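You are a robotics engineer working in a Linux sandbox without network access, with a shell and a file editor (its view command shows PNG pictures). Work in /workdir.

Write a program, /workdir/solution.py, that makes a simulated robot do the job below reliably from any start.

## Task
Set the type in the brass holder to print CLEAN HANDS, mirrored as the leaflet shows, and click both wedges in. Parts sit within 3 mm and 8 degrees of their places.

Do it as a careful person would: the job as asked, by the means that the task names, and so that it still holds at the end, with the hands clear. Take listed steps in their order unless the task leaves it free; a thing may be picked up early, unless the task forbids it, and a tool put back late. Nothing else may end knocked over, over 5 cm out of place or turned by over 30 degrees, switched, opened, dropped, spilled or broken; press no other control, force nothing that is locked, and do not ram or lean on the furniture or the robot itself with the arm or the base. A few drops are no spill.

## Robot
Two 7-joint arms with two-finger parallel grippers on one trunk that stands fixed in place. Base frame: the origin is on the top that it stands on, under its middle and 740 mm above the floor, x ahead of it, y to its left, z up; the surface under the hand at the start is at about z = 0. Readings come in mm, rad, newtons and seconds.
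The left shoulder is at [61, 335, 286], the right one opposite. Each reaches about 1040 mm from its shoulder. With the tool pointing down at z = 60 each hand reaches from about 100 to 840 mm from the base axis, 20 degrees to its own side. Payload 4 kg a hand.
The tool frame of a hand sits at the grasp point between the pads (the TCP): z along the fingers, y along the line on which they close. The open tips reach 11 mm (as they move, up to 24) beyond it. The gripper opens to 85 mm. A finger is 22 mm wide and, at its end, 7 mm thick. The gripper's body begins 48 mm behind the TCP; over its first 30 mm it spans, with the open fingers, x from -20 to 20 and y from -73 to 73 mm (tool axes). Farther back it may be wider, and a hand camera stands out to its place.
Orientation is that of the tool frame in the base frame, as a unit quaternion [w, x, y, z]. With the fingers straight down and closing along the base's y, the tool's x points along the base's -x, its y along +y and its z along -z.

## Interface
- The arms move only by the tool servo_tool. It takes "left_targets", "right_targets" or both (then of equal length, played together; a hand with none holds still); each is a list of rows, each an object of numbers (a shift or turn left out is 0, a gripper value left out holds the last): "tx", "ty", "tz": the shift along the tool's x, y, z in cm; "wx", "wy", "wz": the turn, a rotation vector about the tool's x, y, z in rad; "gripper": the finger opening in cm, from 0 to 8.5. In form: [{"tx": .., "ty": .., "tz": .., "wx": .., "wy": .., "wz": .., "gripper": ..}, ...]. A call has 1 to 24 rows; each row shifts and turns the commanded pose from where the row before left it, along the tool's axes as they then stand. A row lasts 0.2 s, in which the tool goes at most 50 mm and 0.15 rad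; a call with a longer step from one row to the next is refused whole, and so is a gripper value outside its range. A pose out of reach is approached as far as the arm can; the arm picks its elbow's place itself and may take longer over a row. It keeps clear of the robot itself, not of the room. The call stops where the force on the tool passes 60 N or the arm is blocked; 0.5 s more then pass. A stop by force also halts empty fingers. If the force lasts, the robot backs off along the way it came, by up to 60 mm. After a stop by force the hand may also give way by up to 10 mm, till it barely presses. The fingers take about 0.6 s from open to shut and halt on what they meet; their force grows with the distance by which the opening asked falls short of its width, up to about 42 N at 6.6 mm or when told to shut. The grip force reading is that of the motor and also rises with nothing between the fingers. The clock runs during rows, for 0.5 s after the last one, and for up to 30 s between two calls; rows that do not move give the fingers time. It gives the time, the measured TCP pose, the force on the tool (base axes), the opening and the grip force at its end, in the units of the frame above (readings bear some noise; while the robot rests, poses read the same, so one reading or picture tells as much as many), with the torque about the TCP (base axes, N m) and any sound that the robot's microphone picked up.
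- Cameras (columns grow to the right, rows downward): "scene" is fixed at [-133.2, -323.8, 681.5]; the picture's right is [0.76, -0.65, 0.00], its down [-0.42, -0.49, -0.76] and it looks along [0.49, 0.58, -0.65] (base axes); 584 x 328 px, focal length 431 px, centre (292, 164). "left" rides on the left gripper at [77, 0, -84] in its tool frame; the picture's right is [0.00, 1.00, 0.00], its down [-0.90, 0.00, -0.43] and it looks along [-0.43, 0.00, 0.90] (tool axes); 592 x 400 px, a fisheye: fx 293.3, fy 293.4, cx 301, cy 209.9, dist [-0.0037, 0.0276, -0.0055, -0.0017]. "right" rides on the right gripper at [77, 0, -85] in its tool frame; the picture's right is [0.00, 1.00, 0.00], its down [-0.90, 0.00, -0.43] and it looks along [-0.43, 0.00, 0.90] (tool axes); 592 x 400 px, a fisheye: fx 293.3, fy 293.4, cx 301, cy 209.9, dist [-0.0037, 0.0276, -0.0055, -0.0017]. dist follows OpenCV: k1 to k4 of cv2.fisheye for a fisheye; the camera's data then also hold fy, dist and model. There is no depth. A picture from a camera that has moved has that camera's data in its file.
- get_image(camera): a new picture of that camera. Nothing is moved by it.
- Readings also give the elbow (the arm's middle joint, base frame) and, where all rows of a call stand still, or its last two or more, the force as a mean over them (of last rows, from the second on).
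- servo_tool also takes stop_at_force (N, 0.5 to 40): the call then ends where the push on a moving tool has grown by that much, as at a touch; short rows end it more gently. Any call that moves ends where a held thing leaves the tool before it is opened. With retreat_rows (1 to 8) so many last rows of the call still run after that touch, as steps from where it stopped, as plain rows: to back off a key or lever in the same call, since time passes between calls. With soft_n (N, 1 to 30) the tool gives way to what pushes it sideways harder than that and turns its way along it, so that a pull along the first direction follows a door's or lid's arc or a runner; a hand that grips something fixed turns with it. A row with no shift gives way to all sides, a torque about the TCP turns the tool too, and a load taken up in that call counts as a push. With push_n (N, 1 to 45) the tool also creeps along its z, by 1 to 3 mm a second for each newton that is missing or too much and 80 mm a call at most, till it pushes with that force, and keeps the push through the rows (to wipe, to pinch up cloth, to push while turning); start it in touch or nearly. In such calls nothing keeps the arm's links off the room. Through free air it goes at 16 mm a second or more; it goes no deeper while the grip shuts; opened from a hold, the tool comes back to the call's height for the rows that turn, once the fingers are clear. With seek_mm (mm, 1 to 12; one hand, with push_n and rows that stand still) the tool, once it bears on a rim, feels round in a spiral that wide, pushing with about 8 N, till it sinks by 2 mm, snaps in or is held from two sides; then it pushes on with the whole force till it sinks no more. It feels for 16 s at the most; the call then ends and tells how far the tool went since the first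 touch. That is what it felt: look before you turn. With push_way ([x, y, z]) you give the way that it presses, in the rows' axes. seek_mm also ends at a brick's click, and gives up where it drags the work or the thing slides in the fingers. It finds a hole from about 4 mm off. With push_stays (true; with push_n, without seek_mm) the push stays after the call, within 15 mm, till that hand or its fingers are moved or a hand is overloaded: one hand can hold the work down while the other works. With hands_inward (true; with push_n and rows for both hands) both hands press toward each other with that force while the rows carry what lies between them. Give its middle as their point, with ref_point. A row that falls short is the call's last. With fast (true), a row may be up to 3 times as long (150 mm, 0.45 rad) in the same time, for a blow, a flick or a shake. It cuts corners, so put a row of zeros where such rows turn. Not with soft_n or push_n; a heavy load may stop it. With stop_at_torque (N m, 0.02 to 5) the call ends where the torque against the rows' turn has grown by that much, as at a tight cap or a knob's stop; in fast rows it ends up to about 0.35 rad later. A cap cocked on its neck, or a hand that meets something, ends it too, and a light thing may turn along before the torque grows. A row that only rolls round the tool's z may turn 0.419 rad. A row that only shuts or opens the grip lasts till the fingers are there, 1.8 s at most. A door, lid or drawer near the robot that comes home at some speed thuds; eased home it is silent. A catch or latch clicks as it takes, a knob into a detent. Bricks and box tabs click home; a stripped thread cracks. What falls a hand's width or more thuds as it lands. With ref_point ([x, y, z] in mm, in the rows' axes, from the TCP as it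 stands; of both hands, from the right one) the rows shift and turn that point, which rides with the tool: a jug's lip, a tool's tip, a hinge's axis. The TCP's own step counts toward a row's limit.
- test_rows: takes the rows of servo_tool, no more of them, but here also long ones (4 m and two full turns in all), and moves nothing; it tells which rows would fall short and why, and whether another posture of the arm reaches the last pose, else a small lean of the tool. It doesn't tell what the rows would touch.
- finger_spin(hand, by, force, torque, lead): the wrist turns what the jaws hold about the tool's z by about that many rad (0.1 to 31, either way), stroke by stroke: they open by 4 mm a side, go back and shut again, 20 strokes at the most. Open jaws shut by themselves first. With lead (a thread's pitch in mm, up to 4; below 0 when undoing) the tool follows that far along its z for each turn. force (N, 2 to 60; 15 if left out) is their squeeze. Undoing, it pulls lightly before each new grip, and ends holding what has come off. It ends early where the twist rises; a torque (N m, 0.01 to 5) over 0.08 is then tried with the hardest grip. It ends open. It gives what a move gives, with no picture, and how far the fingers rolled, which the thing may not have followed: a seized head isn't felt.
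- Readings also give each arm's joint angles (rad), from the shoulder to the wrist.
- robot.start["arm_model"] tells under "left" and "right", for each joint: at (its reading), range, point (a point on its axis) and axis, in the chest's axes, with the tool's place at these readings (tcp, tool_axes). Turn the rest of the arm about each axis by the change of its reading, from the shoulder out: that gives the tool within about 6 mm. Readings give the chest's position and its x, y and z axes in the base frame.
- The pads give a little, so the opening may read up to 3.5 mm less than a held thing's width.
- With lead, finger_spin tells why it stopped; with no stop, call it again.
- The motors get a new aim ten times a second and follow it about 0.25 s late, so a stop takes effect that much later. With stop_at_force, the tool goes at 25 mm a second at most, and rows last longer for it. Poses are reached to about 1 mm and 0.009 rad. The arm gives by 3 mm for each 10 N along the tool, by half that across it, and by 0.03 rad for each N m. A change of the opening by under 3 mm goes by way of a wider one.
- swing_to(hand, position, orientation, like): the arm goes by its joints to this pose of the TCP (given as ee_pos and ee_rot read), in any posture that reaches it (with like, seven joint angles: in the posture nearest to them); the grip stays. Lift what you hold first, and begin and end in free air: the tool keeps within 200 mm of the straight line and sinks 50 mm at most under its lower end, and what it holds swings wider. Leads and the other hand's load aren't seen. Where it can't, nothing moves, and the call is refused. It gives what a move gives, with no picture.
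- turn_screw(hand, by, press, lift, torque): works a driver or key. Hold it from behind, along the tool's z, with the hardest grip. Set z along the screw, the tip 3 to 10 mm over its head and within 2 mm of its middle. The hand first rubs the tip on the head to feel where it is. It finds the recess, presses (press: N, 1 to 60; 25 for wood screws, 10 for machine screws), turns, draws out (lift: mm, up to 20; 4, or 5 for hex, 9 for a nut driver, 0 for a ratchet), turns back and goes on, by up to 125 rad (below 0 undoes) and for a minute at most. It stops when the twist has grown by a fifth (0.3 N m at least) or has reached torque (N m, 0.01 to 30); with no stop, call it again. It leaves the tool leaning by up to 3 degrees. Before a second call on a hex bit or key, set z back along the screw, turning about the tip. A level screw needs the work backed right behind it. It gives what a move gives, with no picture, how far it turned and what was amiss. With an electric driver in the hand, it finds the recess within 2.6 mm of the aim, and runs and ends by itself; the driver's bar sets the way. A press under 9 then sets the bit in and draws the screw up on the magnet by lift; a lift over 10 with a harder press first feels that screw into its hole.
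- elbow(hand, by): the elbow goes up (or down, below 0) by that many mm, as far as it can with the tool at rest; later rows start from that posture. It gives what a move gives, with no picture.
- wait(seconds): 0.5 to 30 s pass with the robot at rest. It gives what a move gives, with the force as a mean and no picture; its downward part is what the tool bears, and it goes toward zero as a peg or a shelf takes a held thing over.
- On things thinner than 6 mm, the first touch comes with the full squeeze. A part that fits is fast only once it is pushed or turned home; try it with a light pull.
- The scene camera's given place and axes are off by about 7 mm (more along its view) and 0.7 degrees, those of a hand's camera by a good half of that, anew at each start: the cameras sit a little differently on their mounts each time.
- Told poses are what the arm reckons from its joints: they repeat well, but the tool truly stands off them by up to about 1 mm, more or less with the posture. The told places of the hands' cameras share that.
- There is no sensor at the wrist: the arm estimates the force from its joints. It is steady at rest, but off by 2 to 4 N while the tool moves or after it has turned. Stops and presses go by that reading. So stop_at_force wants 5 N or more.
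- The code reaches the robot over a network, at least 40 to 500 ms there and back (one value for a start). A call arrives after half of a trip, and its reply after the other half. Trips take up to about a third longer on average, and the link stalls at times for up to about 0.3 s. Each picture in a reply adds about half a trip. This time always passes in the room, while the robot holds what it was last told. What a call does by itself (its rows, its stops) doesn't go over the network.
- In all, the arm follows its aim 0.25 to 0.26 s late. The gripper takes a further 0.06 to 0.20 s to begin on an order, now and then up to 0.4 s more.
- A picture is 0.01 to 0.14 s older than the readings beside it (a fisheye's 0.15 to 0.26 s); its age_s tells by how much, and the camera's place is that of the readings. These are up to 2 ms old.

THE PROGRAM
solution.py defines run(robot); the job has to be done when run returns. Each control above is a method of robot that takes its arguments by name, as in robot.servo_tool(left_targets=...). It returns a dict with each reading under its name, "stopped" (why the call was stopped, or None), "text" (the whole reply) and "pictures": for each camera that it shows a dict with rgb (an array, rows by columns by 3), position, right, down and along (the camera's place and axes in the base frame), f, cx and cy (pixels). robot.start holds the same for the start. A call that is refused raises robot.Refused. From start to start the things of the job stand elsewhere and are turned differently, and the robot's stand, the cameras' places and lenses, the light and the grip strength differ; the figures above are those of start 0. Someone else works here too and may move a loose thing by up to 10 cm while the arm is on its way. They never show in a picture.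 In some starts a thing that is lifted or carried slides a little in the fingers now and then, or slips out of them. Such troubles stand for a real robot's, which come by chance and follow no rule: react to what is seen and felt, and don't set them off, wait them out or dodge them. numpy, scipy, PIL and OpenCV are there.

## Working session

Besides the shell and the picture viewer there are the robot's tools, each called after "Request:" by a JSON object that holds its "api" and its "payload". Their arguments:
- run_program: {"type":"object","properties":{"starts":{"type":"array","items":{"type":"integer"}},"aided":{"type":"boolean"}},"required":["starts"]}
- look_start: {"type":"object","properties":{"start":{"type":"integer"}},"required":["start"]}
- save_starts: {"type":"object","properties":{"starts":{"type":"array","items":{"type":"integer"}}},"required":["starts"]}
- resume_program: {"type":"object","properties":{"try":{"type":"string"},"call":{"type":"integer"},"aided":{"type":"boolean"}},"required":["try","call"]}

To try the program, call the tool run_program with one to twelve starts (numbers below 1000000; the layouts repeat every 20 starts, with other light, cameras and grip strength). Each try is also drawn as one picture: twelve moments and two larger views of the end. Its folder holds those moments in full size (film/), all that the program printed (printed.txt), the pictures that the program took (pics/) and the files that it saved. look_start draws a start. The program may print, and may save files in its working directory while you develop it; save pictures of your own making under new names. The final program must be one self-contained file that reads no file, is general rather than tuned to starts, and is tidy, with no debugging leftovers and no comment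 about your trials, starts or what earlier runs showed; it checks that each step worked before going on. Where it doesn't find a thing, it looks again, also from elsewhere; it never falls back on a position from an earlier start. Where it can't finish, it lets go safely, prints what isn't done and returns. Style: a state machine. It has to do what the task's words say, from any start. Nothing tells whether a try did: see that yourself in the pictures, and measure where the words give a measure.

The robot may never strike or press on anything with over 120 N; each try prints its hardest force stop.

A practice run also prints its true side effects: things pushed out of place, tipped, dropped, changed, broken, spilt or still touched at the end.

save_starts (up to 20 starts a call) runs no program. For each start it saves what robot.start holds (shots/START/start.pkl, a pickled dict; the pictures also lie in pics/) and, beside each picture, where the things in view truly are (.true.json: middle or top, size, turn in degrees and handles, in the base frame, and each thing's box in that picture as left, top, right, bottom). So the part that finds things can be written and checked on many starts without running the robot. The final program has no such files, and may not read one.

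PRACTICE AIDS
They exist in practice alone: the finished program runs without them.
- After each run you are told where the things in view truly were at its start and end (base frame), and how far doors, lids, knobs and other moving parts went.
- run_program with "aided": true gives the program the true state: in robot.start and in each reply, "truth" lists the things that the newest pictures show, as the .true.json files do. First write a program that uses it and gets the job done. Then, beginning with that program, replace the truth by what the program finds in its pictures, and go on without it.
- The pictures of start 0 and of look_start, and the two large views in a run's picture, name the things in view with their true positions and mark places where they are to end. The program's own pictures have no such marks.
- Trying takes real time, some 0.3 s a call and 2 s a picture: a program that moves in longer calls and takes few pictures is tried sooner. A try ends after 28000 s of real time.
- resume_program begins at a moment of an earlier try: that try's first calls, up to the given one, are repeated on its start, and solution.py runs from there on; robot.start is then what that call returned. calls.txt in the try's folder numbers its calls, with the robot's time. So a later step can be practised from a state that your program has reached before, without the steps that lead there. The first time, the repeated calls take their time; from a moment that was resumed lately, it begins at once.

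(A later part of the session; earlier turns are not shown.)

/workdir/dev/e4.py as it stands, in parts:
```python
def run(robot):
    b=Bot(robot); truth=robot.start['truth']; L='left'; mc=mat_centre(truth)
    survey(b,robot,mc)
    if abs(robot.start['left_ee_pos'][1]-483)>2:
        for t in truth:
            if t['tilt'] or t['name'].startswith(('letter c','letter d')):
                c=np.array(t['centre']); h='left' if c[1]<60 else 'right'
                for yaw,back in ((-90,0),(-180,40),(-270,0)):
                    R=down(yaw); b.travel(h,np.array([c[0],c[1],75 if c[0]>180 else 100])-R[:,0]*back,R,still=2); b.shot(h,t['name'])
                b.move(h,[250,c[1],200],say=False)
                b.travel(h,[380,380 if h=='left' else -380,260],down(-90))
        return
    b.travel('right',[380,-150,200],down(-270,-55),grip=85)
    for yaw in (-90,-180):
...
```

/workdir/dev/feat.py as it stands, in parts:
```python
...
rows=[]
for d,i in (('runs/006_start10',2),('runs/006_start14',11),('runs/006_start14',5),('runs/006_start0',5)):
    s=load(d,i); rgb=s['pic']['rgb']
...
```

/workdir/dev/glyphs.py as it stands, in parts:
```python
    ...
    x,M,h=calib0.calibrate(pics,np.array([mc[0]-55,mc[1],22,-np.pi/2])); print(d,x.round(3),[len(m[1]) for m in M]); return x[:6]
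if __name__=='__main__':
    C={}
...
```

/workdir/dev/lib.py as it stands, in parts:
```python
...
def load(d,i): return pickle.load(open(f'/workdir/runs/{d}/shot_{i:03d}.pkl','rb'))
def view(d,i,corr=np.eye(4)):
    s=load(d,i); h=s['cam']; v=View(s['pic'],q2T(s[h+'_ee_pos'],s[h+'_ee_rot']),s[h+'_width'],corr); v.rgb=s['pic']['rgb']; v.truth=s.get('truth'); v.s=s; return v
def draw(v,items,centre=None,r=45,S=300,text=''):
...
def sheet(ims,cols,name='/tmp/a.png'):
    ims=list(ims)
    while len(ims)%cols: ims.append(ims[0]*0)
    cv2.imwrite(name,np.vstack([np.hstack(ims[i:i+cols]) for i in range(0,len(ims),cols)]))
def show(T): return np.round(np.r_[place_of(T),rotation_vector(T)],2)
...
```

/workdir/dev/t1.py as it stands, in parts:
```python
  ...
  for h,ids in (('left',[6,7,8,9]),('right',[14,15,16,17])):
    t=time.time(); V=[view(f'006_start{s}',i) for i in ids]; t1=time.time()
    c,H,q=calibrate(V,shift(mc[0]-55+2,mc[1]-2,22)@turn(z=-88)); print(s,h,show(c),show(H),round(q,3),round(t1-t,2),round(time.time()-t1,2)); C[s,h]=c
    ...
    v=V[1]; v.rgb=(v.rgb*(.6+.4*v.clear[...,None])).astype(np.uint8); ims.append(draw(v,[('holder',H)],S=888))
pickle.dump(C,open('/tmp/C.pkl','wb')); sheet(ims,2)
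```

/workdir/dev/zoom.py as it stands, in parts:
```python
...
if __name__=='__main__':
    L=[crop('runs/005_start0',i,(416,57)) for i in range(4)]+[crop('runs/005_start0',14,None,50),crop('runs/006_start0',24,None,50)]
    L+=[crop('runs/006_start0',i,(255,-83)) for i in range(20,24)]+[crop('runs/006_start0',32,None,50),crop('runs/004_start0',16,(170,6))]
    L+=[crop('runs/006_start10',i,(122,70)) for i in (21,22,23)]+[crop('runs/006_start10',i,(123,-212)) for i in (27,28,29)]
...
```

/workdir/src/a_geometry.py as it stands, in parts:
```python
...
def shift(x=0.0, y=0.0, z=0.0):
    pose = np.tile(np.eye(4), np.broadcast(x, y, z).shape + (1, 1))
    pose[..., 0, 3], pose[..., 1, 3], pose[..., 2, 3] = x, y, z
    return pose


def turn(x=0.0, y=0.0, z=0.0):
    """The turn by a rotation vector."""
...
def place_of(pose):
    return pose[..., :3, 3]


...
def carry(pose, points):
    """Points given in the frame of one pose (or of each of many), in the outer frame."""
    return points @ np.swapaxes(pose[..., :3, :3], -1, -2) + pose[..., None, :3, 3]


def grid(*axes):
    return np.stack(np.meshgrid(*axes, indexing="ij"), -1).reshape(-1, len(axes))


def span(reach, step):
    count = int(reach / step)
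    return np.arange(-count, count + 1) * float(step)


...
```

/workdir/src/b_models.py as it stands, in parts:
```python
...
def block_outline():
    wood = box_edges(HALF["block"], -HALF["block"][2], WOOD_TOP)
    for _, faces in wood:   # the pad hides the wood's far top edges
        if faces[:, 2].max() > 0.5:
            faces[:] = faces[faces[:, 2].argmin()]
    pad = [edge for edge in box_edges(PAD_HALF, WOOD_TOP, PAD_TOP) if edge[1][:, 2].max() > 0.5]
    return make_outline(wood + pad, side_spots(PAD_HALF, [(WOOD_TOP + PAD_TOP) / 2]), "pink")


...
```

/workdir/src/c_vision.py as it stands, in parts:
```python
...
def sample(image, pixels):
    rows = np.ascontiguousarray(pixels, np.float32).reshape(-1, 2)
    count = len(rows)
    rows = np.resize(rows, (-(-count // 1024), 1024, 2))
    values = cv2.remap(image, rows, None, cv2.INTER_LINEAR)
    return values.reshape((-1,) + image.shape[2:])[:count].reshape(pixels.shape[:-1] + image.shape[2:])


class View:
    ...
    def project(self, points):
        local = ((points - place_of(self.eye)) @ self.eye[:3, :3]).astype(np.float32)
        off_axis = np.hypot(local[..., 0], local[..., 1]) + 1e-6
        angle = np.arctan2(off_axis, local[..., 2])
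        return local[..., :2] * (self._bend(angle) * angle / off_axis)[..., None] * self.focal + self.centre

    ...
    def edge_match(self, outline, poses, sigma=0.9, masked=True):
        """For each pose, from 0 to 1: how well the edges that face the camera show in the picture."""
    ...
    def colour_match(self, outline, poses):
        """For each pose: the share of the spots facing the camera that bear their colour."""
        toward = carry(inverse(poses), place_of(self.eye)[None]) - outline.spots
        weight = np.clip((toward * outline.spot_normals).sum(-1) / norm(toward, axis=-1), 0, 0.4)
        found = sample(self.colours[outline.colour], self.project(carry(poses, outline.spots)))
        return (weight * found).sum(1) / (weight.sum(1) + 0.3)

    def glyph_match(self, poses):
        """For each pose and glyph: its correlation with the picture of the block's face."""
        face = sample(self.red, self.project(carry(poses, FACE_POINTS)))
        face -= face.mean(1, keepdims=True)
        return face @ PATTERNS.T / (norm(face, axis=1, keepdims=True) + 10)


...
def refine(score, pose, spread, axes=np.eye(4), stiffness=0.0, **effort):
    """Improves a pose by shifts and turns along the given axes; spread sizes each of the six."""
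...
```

View /tmp/a.png

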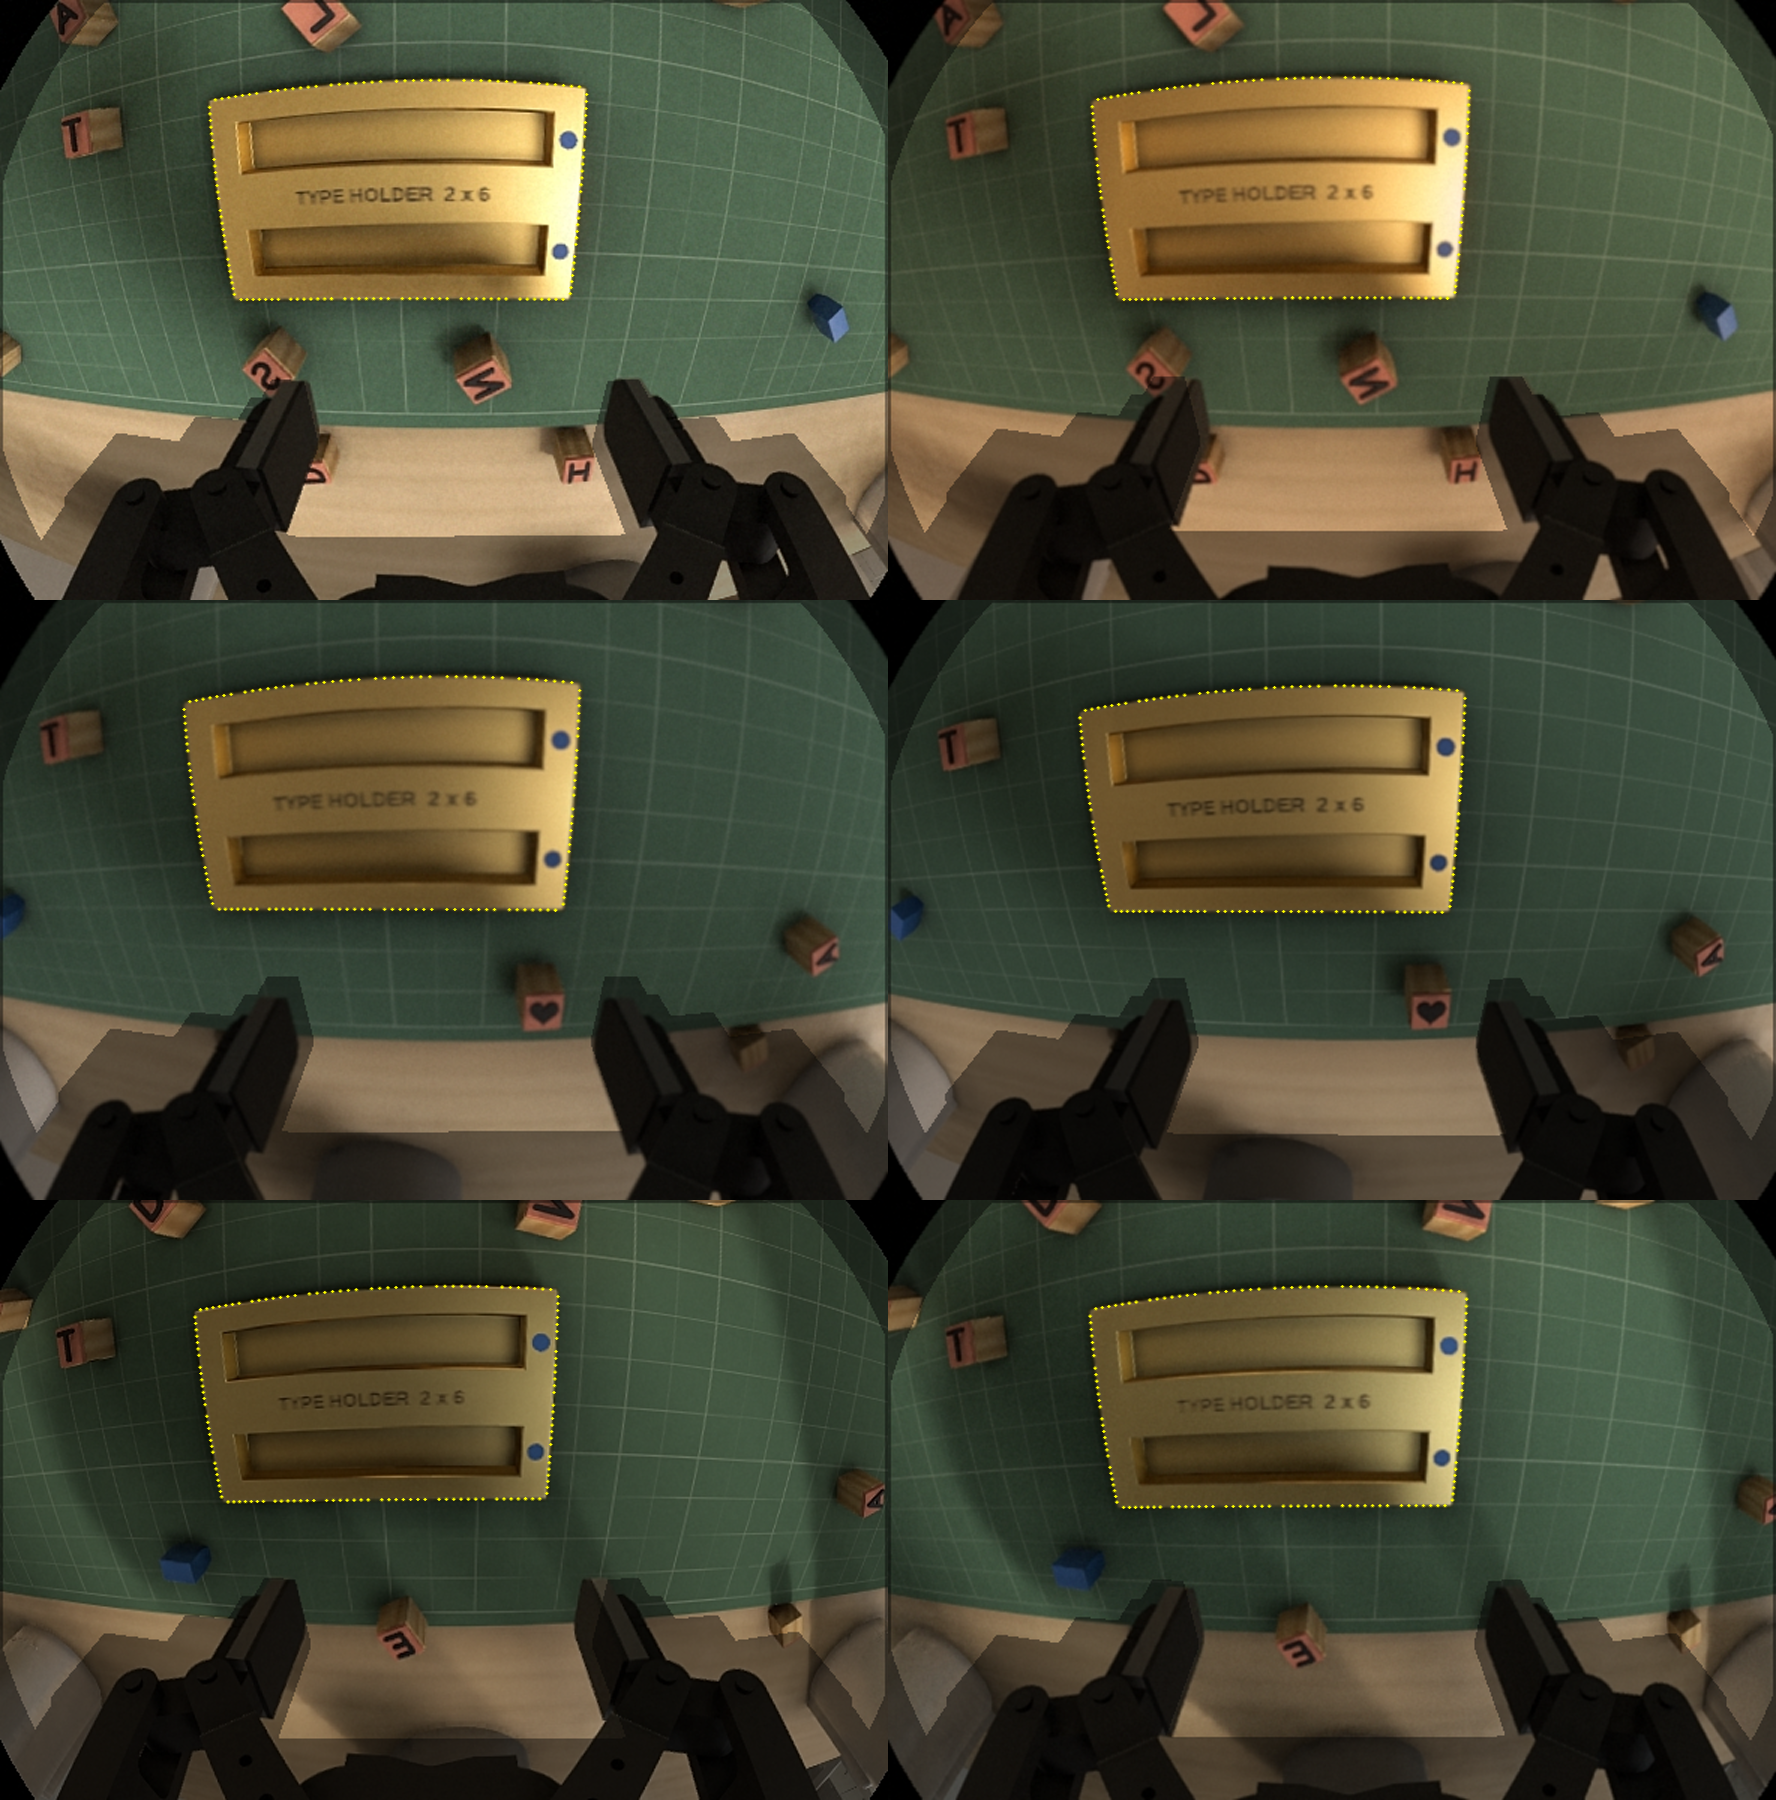

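```bash
cd /workdir/dev; cat > t2.py <<'E'
from lib import *
C=pickle.load(open('/tmp/C.pkl','rb'))
for s,mc in ((0,(359,134)),(10,(309,-16)),(14,(309,34))):
  for h,ids in (('left',[4,5,7]),('right',[12,13,15])):
    for i in ids:
        v=view(f'006_start{s}',i,C[s,h]); H=shift(mc[0]-55,mc[1],22)@turn(z=-90)
        T,q=refine(lambda P:v.edge_match(OUTLINES['holder'],P,2.0),H,[1.5,1.5,2,0,0,.5])
        T,q=refine(lambda P:v.edge_match(OUTLINES['holder'],P),T,[.5,.5,.5,0,0,.3]); print(s,h,i,v.focal,place_of(v.eye).round(),show(T),round(q,3))
E
python3 t2.py
```

```text
0 left 4 [293.3 293.4] [429. 135. 256.] [303.28 134.19  21.02   0.     0.   -89.85] 0.678
0 left 5 [293.3 293.4] [229. 135. 257.] [305.31 135.33  20.84   0.     0.   -89.86] 0.721
0 left 7 [293.3 293.4] [331. 115. 172.] [304.18 135.49  22.08   0.     0.   -89.9 ] 0.772
0 right 12 [293.3 293.4] [225. -18. 256.] [305.12 136.09  19.35   0.     0.   -89.78] 0.586
0 right 13 [293.3 293.4] [425. -18. 255.] [301.13 136.64  18.38   0.     0.   -89.91] 0.569
0 right 15 [293.3 293.4] [327. 112. 171.] [302.7  134.51  21.89  -0.    -0.   -90.12] 0.755
10 left 4 [293.3 293.4] [380. -15. 246.] [252.7  -15.76  22.15  -0.    -0.   -90.33] 0.647
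10 left 5 [293.3 293.4] [180. -15. 247.] [253.26 -16.46  21.34  -0.    -0.   -90.41] 0.696
10 left 7 [293.3 293.4] [278. -42. 162.] [252.64 -16.    22.11  -0.    -0.   -90.14] 0.747
10 right 12 [293.3 293.4] [ 183. -315.  252.] [256.7  -12.34  20.96   0.     0.   -89.47] 0.0
10 right 13 [293.3 293.4] [ 381. -164.  251.] [250.4  -16.43  18.94   0.     0.   -89.19] 0.585
10 right 15 [293.3 293.4] [282. -45. 166.] [253.52 -16.7   21.61   0.     0.   -89.69] 0.767
14 left 4 [293.3 293.4] [382.  35. 261.] [253.18  33.63  20.33   0.     0.   -89.72] 0.665
14 left 5 [293.3 293.4] [182.  35. 261.] [254.91  34.49  21.55   0.     0.   -89.83] 0.706
14 left 7 [293.3 293.4] [281.   5. 176.] [253.79  33.84  21.91   0.     0.   -89.75] 0.763
14 right 12 [293.3 293.4] [ 213. -248.  256.] [256.7   37.66  20.96   0.     0.   -89.47] 0.0
14 right 13 [293.3 293.4] [ 378. -117.  255.] [251.91  34.42  20.24   0.     0.   -89.9 ] 0.572
14 right 15 [293.3 293.4] [281.  10. 171.] [253.55  32.91  21.97   0.     0.   -89.99] 0.739
```

```bash
cd /workdir/dev; cat > t3.py <<'E'
from lib import *
C=pickle.load(open('/tmp/C.pkl','rb'))
def name(t):
    n=t['name'].split()
    return 'heart' if n[0]=='heart' else 'wedge' if n[1]=='wedge' else n[1].upper()
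def near(v,P): return min(v.truth,key=lambda t:np.hypot(t['centre'][0]-P[0],t['centre'][1]-P[1]))
SETS=[('004_start0',0,[i],P) for i,P in ((7,(499,-5)),(8,(232,100)),(9,(392,265)),(10,(411,376)),(11,(368,157)),(12,(234,189)),(13,(419,-85)),(14,(416,57)),(15,(173,50)),(19,(398,4)),(20,(341,264)),(22,(170,182)))]
SETS+=[('005_start0',0,[0,1,2,3],(416,57))]
for s in (10,14):
    for ids,n in (([18,19,20],'letter c'),([24,25,26],'letter d')):
        t=[t for t in load(f'006_start{s}',ids[0])['truth'] if t['name'].startswith(n)][0]; SETS.append((f'006_start{s}',s,ids,t['centre'][:2]))
def data():
    for d,s,ids,P in SETS:
        V=[view(d,i,C[s,load(d,i)['cam']]) for i in ids]; t=near(V[0],P); yield V,t,shift(*t['centre'])@turn(z=t['yaw'])
def face(v,T,z=11.5,S=300):
    g=grid(np.linspace(11,-11,S),np.linspace(-11,11,S),[z])[:,[1,0,2]]
    im=sample(v.rgb,v.project(carry(T,g))).reshape(S,S,3).astype(float); return im*230/np.percentile(im,99)
if __name__=='__main__':
  ims=[]
  for V,t,T0 in data():
    k=GLYPHS.index(name(t)); B=OUTLINES['block']
    Te,qe=refine(lambda P:np.mean([v.edge_match(B,P) for v in V],0),T0,[.7,.7,0,0,0,2])
    Tg,qg=refine(lambda P:np.mean([v.glyph_match(P)[:,k] for v in V],0),T0,[.7,.7,0,0,0,2])
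    print(name(t),len(V),'edge',show(inverse(T0)@Te)[[0,1,5]],round(qe,2),'glyph-edge',show(inverse(Te)@Tg)[[0,1,5]],round(qg,3),'next',np.sort(V[0].glyph_match(Tg[None])[0])[-2].round(2))
    ims.append(draw(V[0],[('block',Te)],t['centre'],text=name(t)))
    im=np.clip(np.mean([face(v,Te) for v in V],0),0,255).astype(np.uint8)[:,:,::-1].copy()
    cv2.polylines(im,[np.round((np.array(l)*[1,-1]+11)/22*299).astype(np.int32) for l in STROKES[name(t)]],False,(0,255,255),1); ims.append(im)
  sheet(ims,6)
E
python3 t3.py
```

```text
heart 1 edge [-1.06 -0.96 -0.88] 0.69 glyph-edge [-0.07  0.11  1.31] 0.898 next 0.56
N 1 edge [ 1.25  0.88 -0.02] 0.67 glyph-edge [-0.24  0.13 -0.31] 0.932 next 0.82
A 1 edge [-1.02  0.24  0.  ] 0.71 glyph-edge [-0.24  0.22  0.73] 0.956 next 0.46
E 1 edge [-0.76  0.21 -0.94] 0.7 glyph-edge [-0.41  0.26  1.2 ] 0.928 next 0.67
L 1 edge [-0.85  1.19 -0.64] 0.67 glyph-edge [-0.41 -0.12  0.62] 0.948 next 0.67
S 1 edge [-0.53  0.92 -0.85] 0.67 glyph-edge [-0.14 -0.07  1.97] 0.921 next 0.58
N 1 edge [ 0.53 -1.27 -0.13] 0.69 glyph-edge [-0.37 -0.16  0.28] 0.93 next 0.79
A 1 edge [-1.21 -0.45  0.84] 0.66 glyph-edge [-0.12 -0.04 -0.56] 0.951 next 0.47
H 1 edge [-0.76  0.89 -1.24] 0.52 glyph-edge [-0.04 -0.18  0.95] 0.937 next 0.85
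Y 1 edge [-1.16  0.35  0.13] 0.68 glyph-edge [-0.25  0.14  0.03] 0.934 next 0.65
T 1 edge [-0.97 -0.07  0.15] 0.68 glyph-edge [-0.21 -0.09  0.15] 0.919 next 0.54
D 1 edge [ 0.31 -1.23 -2.2 ] 0.5 glyph-edge [0.23 0.02 0.5 ] 0.948 next 0.65
A 4 edge [-0.87 -0.91  1.45] 0.63 glyph-edge [-0.17  0.1  -0.99] 0.915 next 0.44
C 3 edge [-0.67  0.89  0.1 ] 0.62 glyph-edge [ 0.18 -0.14  0.32] 0.882 next 0.58
D 3 edge [0.03 1.31 1.15] 0.62 glyph-edge [-0.    0.04 -1.05] 0.864 next 0.59
C 3 edge [ 0.38  0.34 -1.96] 0.68 glyph-edge [-0.18 -0.26  1.78] 0.839 next 0.58
D 3 edge [-0.4   1.27  0.52] 0.63 glyph-edge [-0.05 -0.24 -0.52] 0.877 next 0.53
```

View /tmp/a.png

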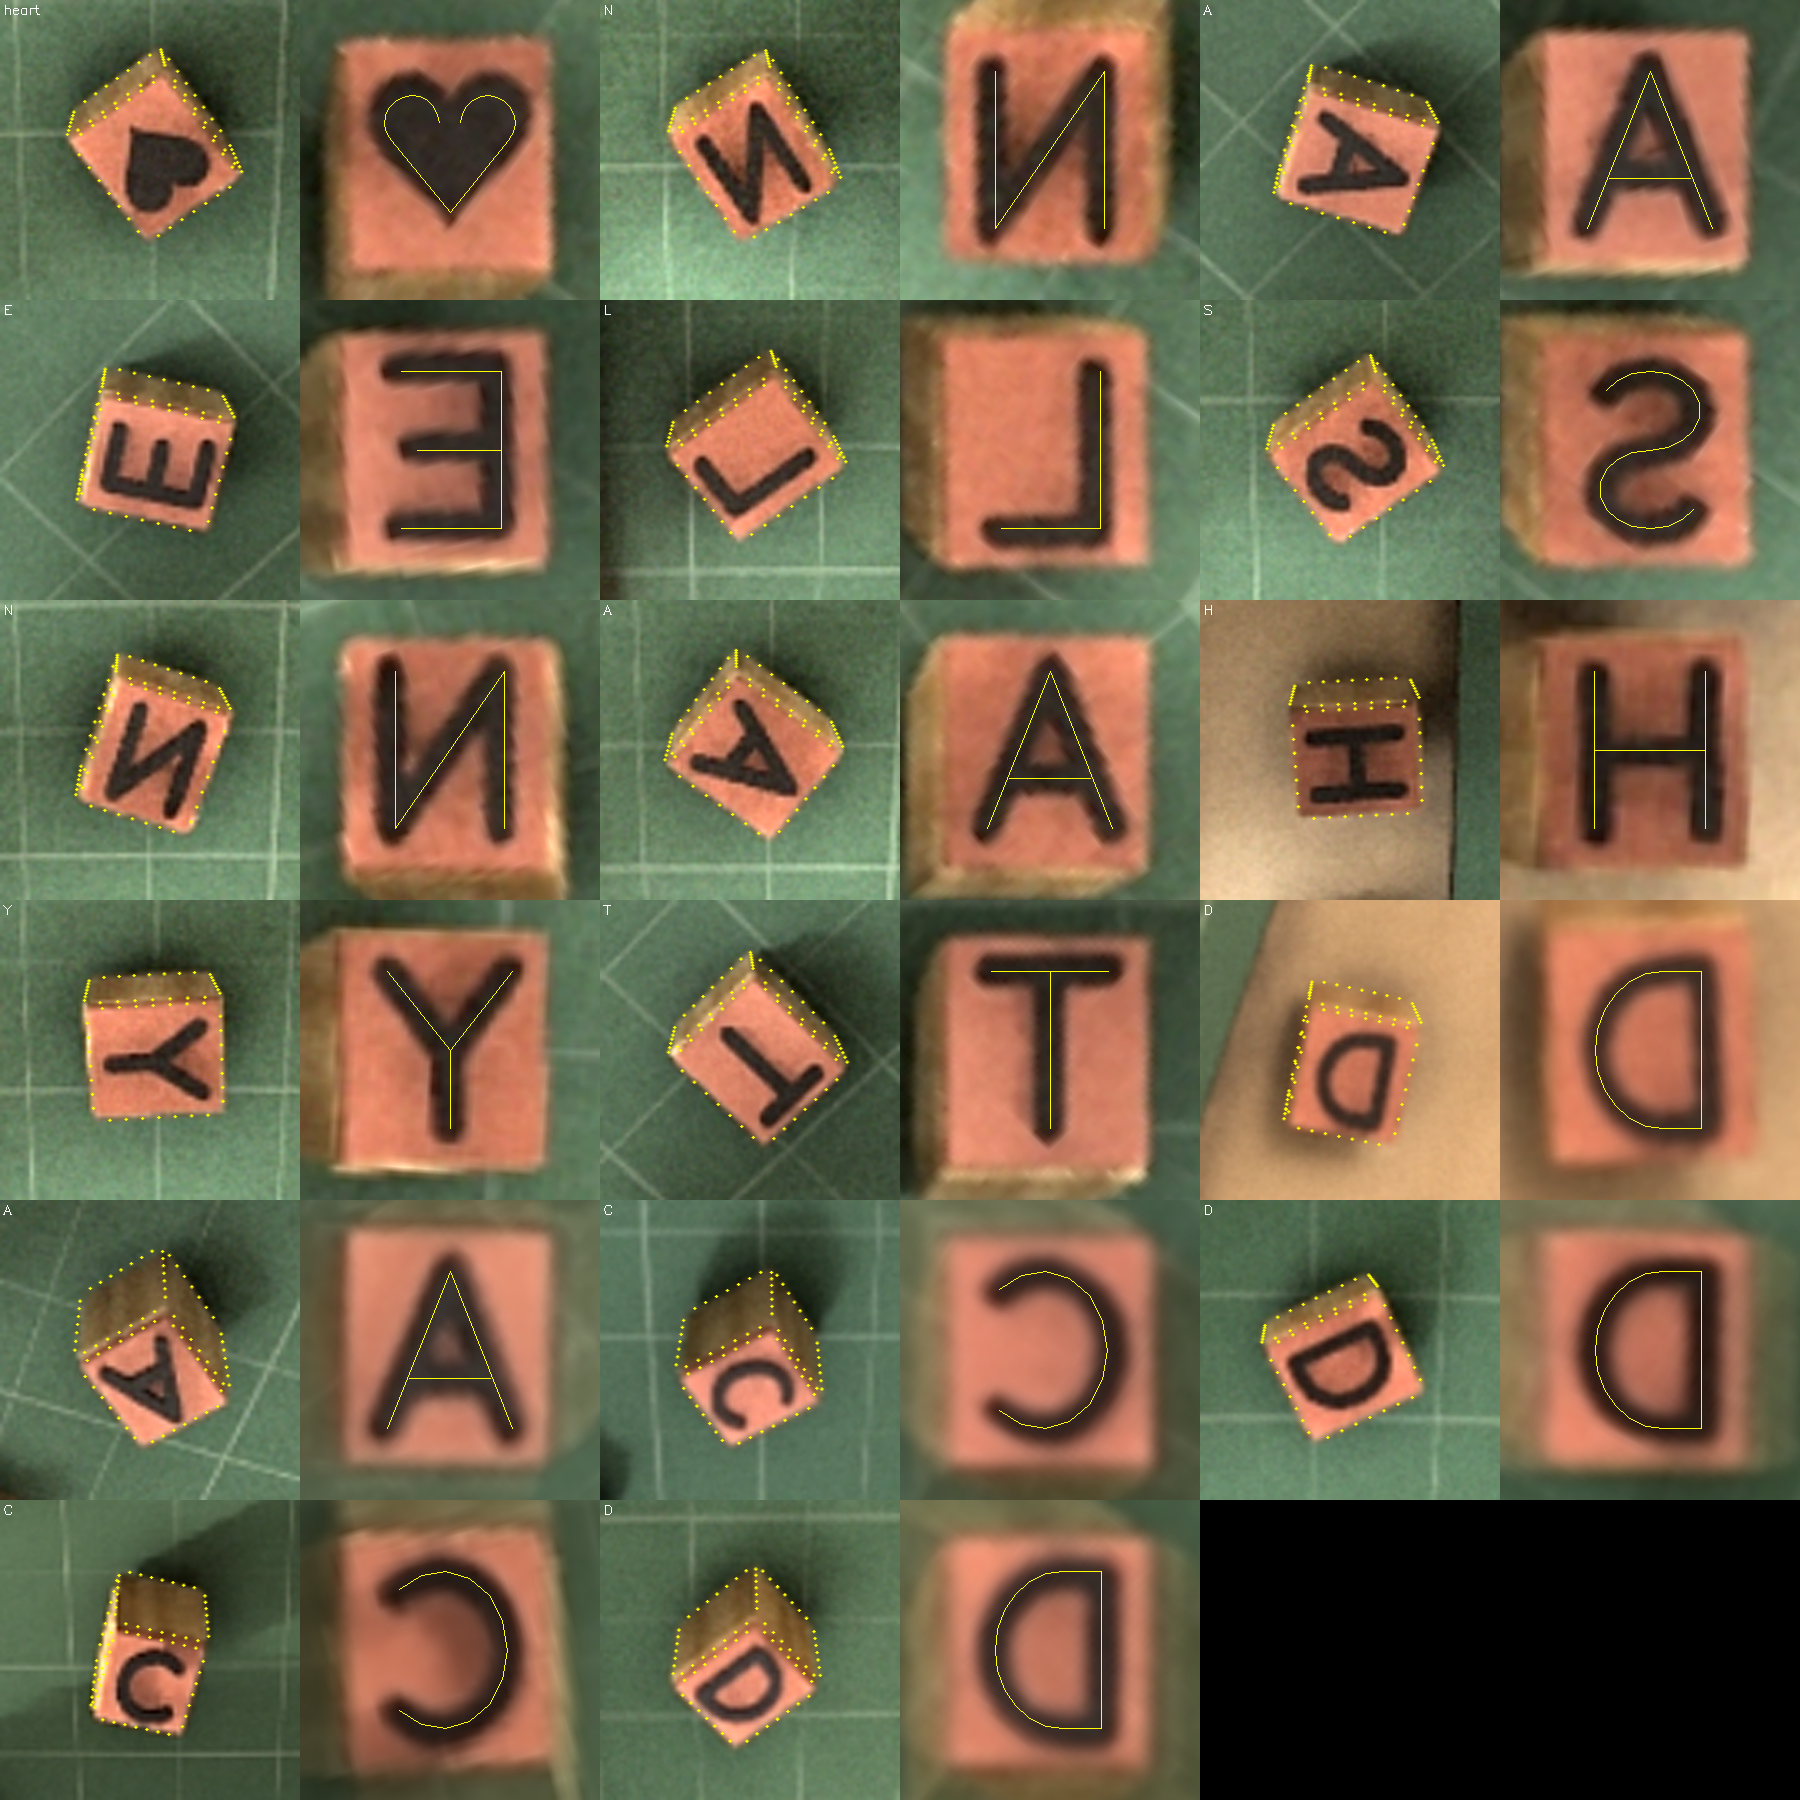

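```bash
cd /workdir/dev; cat > t4.py <<'E'
from t3 import *
import lib
from scipy.optimize import minimize
D=[(V,t,T0) for V,t,T0 in data()]
B=OUTLINES['block']
D=[(V,t,refine(lambda P:np.mean([v.edge_match(B,P) for v in V],0),T0,[.7,.7,0,0,0,2])[0]) for V,t,T0 in D]
M=[d for d in D if len(d[0])>1]
for s,ids,P in ((10,[21,22,23],(122,70)),(10,[27,28],(123,-212)),(14,[21,22,23],(124,-205))):
    V=[view(f'006_start{s}',i,C[s,load(f'006_start{s}',i)['cam']]) for i in ids]; t=near(V[0],P); print(t)
    best=None
    for roll,z in ((0,9),(90,8)):
        g=grid(span(2,1),span(2,1),np.arange(0,360,5.)); Ps=shift(t['centre'][0]+g[:,0],t['centre'][1]+g[:,1],z)@turn(z=g[:,2])@turn(x=90)@turn(z=roll)
        f=lambda P,sg=0.9:np.mean([v.edge_match(B,P,sg)+.3*v.colour_match(B,P) for v in V],0)
        T,q=refine(f,Ps[f(Ps,2.0).argmax()],[.7,.7,0,0,0,2]); print('  ',roll,show(T),q)
        if best is None or q>best[1]: best=T,q
    M.append((V,t,best[0]))
def total(o):
    return [refine(lambda P:np.mean([v.edge_match(o,P) for v in V],0),T,[.2,.2,.2,0,0,.5],rounds=5,count=50)[1] for V,t,T in M]
for nm,vals in (('WOOD_TOP',(8,8.5,9,9.5,10)),('PAD_TOP',(10,10.5,11,11.5)),('PAD_HALF',[np.array([8-a,9-a]) for a in (0.2,.4,.6,.8)])):
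    old=getattr(lib,nm)
    for x in vals:
        setattr(lib,nm,x); r=total(lib.block_outline()); print(nm,x,np.round(r,3),np.mean(r).round(4))
    setattr(lib,nm,old)
for V,t,T in M[:5]:
    k=GLYPHS.index(name(t))
    Te,_=refine(lambda P:np.mean([v.edge_match(B,P) for v in V],0),T,[.3,.3,.5,0,0,1]); Tg,q=refine(lambda P:np.mean([v.glyph_match(P)[:,k] for v in V],0),T,[.3,.3,.5,0,0,1])
    print(name(t),'z edge',Te[2,3].round(2),'z glyph',Tg[2,3].round(2),q)
sheet([draw(v,[('block',T)],place_of(T)) for V,t,T in M[5:] for v in V],4)
E
python3 t4.py
```

```text
{'name': 'letter s type block', 'centre': [122.0, 70.0, 8.0], 'size': [16.0, 18.0, 24.0], 'yaw': 179.0, 'tilt': 90, 'foot_top_z': [0.0, 16.0]}
   0 [122.37  69.06   9.    69.31 -69.23 -69.23] 0.6646240537365281
   90 [122.27  68.55   8.    -1.03 -90.    -1.03] 0.7080180176430803
{'name': 'letter n type block', 'centre': [123.0, -212.0, 8.0], 'size': [16.0, 18.0, 24.0], 'yaw': -103.0, 'tilt': 90, 'foot_top_z': [0.0, 16.0]}
   0 [ 121.58 -211.43    9.     80.57  -47.62  -47.62] 0.6679843353810963
   90 [ 121.7  -211.82    8.     23.71  -87.71   23.71] 0.7076424065158207
{'name': 'letter s type block', 'centre': [124.0, -205.0, 9.0], 'size': [16.0, 18.0, 24.0], 'yaw': -59.0, 'tilt': 90, 'foot_top_z': [0.0, 18.0]}
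   0 [ 124.38 -205.16    9.     80.68  -47.34  -47.34] 0.7702154888331852
   90 [ 124.44 -205.48    8.     20.84  -88.24   20.84] 0.6850717433998949
WOOD_TOP 8 [0.626 0.616 0.616 0.678 0.624 0.484 0.5   0.552] 0.5871
WOOD_TOP 8.5 [0.63  0.619 0.62  0.682 0.627 0.48  0.498 0.552] 0.5884
WOOD_TOP 9 [0.635 0.623 0.623 0.684 0.629 0.467 0.492 0.546] 0.5874
WOOD_TOP 9.5 [0.639 0.626 0.625 0.687 0.631 0.479 0.501 0.543] 0.5913
WOOD_TOP 10 [0.642 0.628 0.626 0.688 0.633 0.489 0.51  0.545] 0.5951
PAD_TOP 10 [0.644 0.629 0.629 0.688 0.633 0.476 0.499 0.532] 0.5912
PAD_TOP 10.5 [0.641 0.626 0.627 0.687 0.632 0.463 0.495 0.54 ] 0.5887
PAD_TOP 11 [0.635 0.623 0.623 0.684 0.629 0.467 0.492 0.546] 0.5874
PAD_TOP 11.5 [0.627 0.618 0.618 0.681 0.626 0.465 0.489 0.545] 0.5836
PAD_HALF [7.8 8.8] [0.634 0.622 0.627 0.687 0.631 0.467 0.492 0.545] 0.5882
PAD_HALF [7.6 8.6] [0.635 0.623 0.623 0.684 0.629 0.467 0.492 0.546] 0.5874
PAD_HALF [7.4 8.4] [0.631 0.618 0.614 0.679 0.623 0.467 0.492 0.547] 0.5839
PAD_HALF [7.2 8.2] [0.621 0.61  0.601 0.67  0.611 0.467 0.492 0.547] 0.5773
A z edge 18.68 z glyph 18.04 0.9153409004211426
C z edge 18.57 z glyph 17.82 0.8843610882759094
D z edge 17.9 z glyph 17.73 0.8689457774162292
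C z edge 18.33 z glyph 18.03 0.8392197489738464
D z edge 18.0 z glyph 17.6 0.8876685500144958
```

View /tmp/a.png

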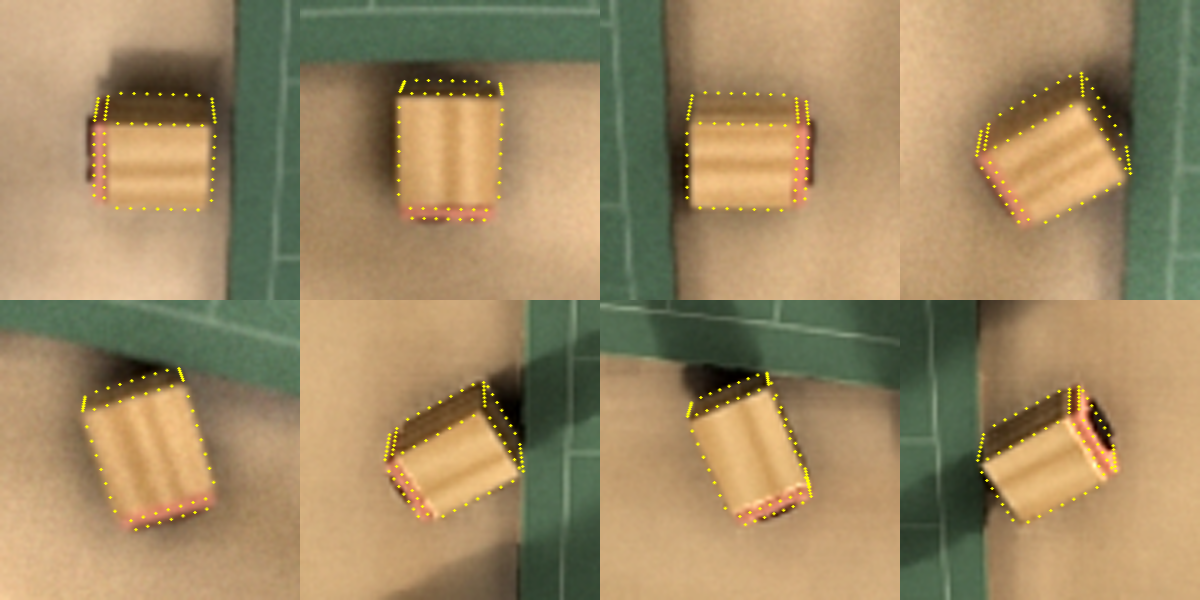

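```bash
cd /workdir/dev; cat > t5.py <<'E'
from t3 import *
import lib
B=OUTLINES['block']; ims=[]
def rect(v,T,ex,ey,o,S=420,r=14):
    a=np.linspace(-r,r,S); P=np.array(o)+a[None,:,None]*np.array(ex)+a[:,None,None]*np.array(ey)
    im=sample(v.rgb,v.project(carry(T,P.reshape(-1,3)))).reshape(S,S,3).astype(float); im=np.clip(im*230/np.percentile(im,99),0,255).astype(np.uint8)[:,:,::-1].copy()
    for k in range(-12,13,2):
        x=int((k+r)/(2*r)*S); cv2.line(im,(x,S//2-4),(x,S//2+4),(255,255,0),1); cv2.line(im,(S//2-4,x),(S//2+4,x),(255,255,0),1)
    return im
for d,s,ids,P,roll,z in (('006_start10',10,[21,22,23],(122,70),90,8),('004_start0',0,[16],(170,6),0,9)):
    V=[view(d,i,C[s,load(d,i)['cam']]) for i in ids]; t=near(V[0],P)
    g=grid(span(2,1),span(2,1),np.arange(0,360,5.)); Ps=shift(t['centre'][0]+g[:,0],t['centre'][1]+g[:,1],z)@turn(z=g[:,2])@turn(x=90)@turn(z=roll)
    f=lambda P,sg=0.9:np.mean([v.edge_match(B,P,sg)+.3*v.colour_match(B,P) for v in V],0)
    T,q=refine(f,Ps[f(Ps,2.0).argmax()],[.7,.7,0,0,0,2])
    for v in V: ims.append(rect(v,T,(0,0,1),(0,1,0) if roll else (1,0,0),(8,0,0) if roll else (0,9,0)))
W=OUTLINES['wedge']
for d,ids,P in (('006_start0',[20,21,22,23],(255,-83)),('005_start0',[4,5,6,7],(459,197))):
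    V=[view(d,i,C[0,'left']) for i in ids]; t=near(V[0],P)
    T,q=refine(lambda P:np.mean([v.edge_match(W,P) for v in V],0),shift(*t['centre'])@turn(z=t['yaw']),[.7,.7,.5,0,0,2]); print(t,show(T),q)
    for v in V:
        e=carry(inverse(T),place_of(v.eye)[None])[0]
        ims.append(rect(v,T,(1,0,0),(0,0,-1),(0,9*np.sign(e[1]),0)) if abs(e[1])>abs(e[0])*.7 else rect(v,T,(0,1,0),(0,0,-1),(6*np.sign(e[0]),0,0)))
    ims+=[draw(v,[('wedge',T)],place_of(T),S=420) for v in V][:4 if d[2]=='6' else 0]
sheet(ims,4)
E
python3 t5.py
```

```text
{'name': 'locking wedge', 'centre': [255.0, -83.0, 16.0], 'size': [12.0, 18.0, 20.0], 'yaw': 134.0, 'tilt': 0, 'foot_top_z': [6.0, 26.0]} [255.29 -82.03  16.34   0.     0.   134.31] 0.6276982964341885
{'name': 'locking wedge', 'centre': [459.0, 197.0, 16.0], 'size': [12.0, 18.0, 20.0], 'yaw': -132.0, 'tilt': 0, 'foot_top_z': [6.0, 26.0]} [ 459.94  198.28   15.79   -0.     -0.   -130.67] 0.0/workdir/dev/t5.py:6: RuntimeWarning: invalid value encountered in divide
  im=sample(v.rgb,v.project(carry(T,P.reshape(-1,3)))).reshape(S,S,3).astype(float); im=np.clip(im*230/np.percentile(im,99),0,255).astype(np.uint8)[:,:,::-1].copy()
/workdir/dev/t5.py:6: RuntimeWarning: invalid value encountered in cast
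  im=sample(v.rgb,v.project(carry(T,P.reshape(-1,3)))).reshape(S,S,3).astype(float); im=np.clip(im*230/np.percentile(im,99),0,255).astype(np.uint8)[:,:,::-1].copy()
```

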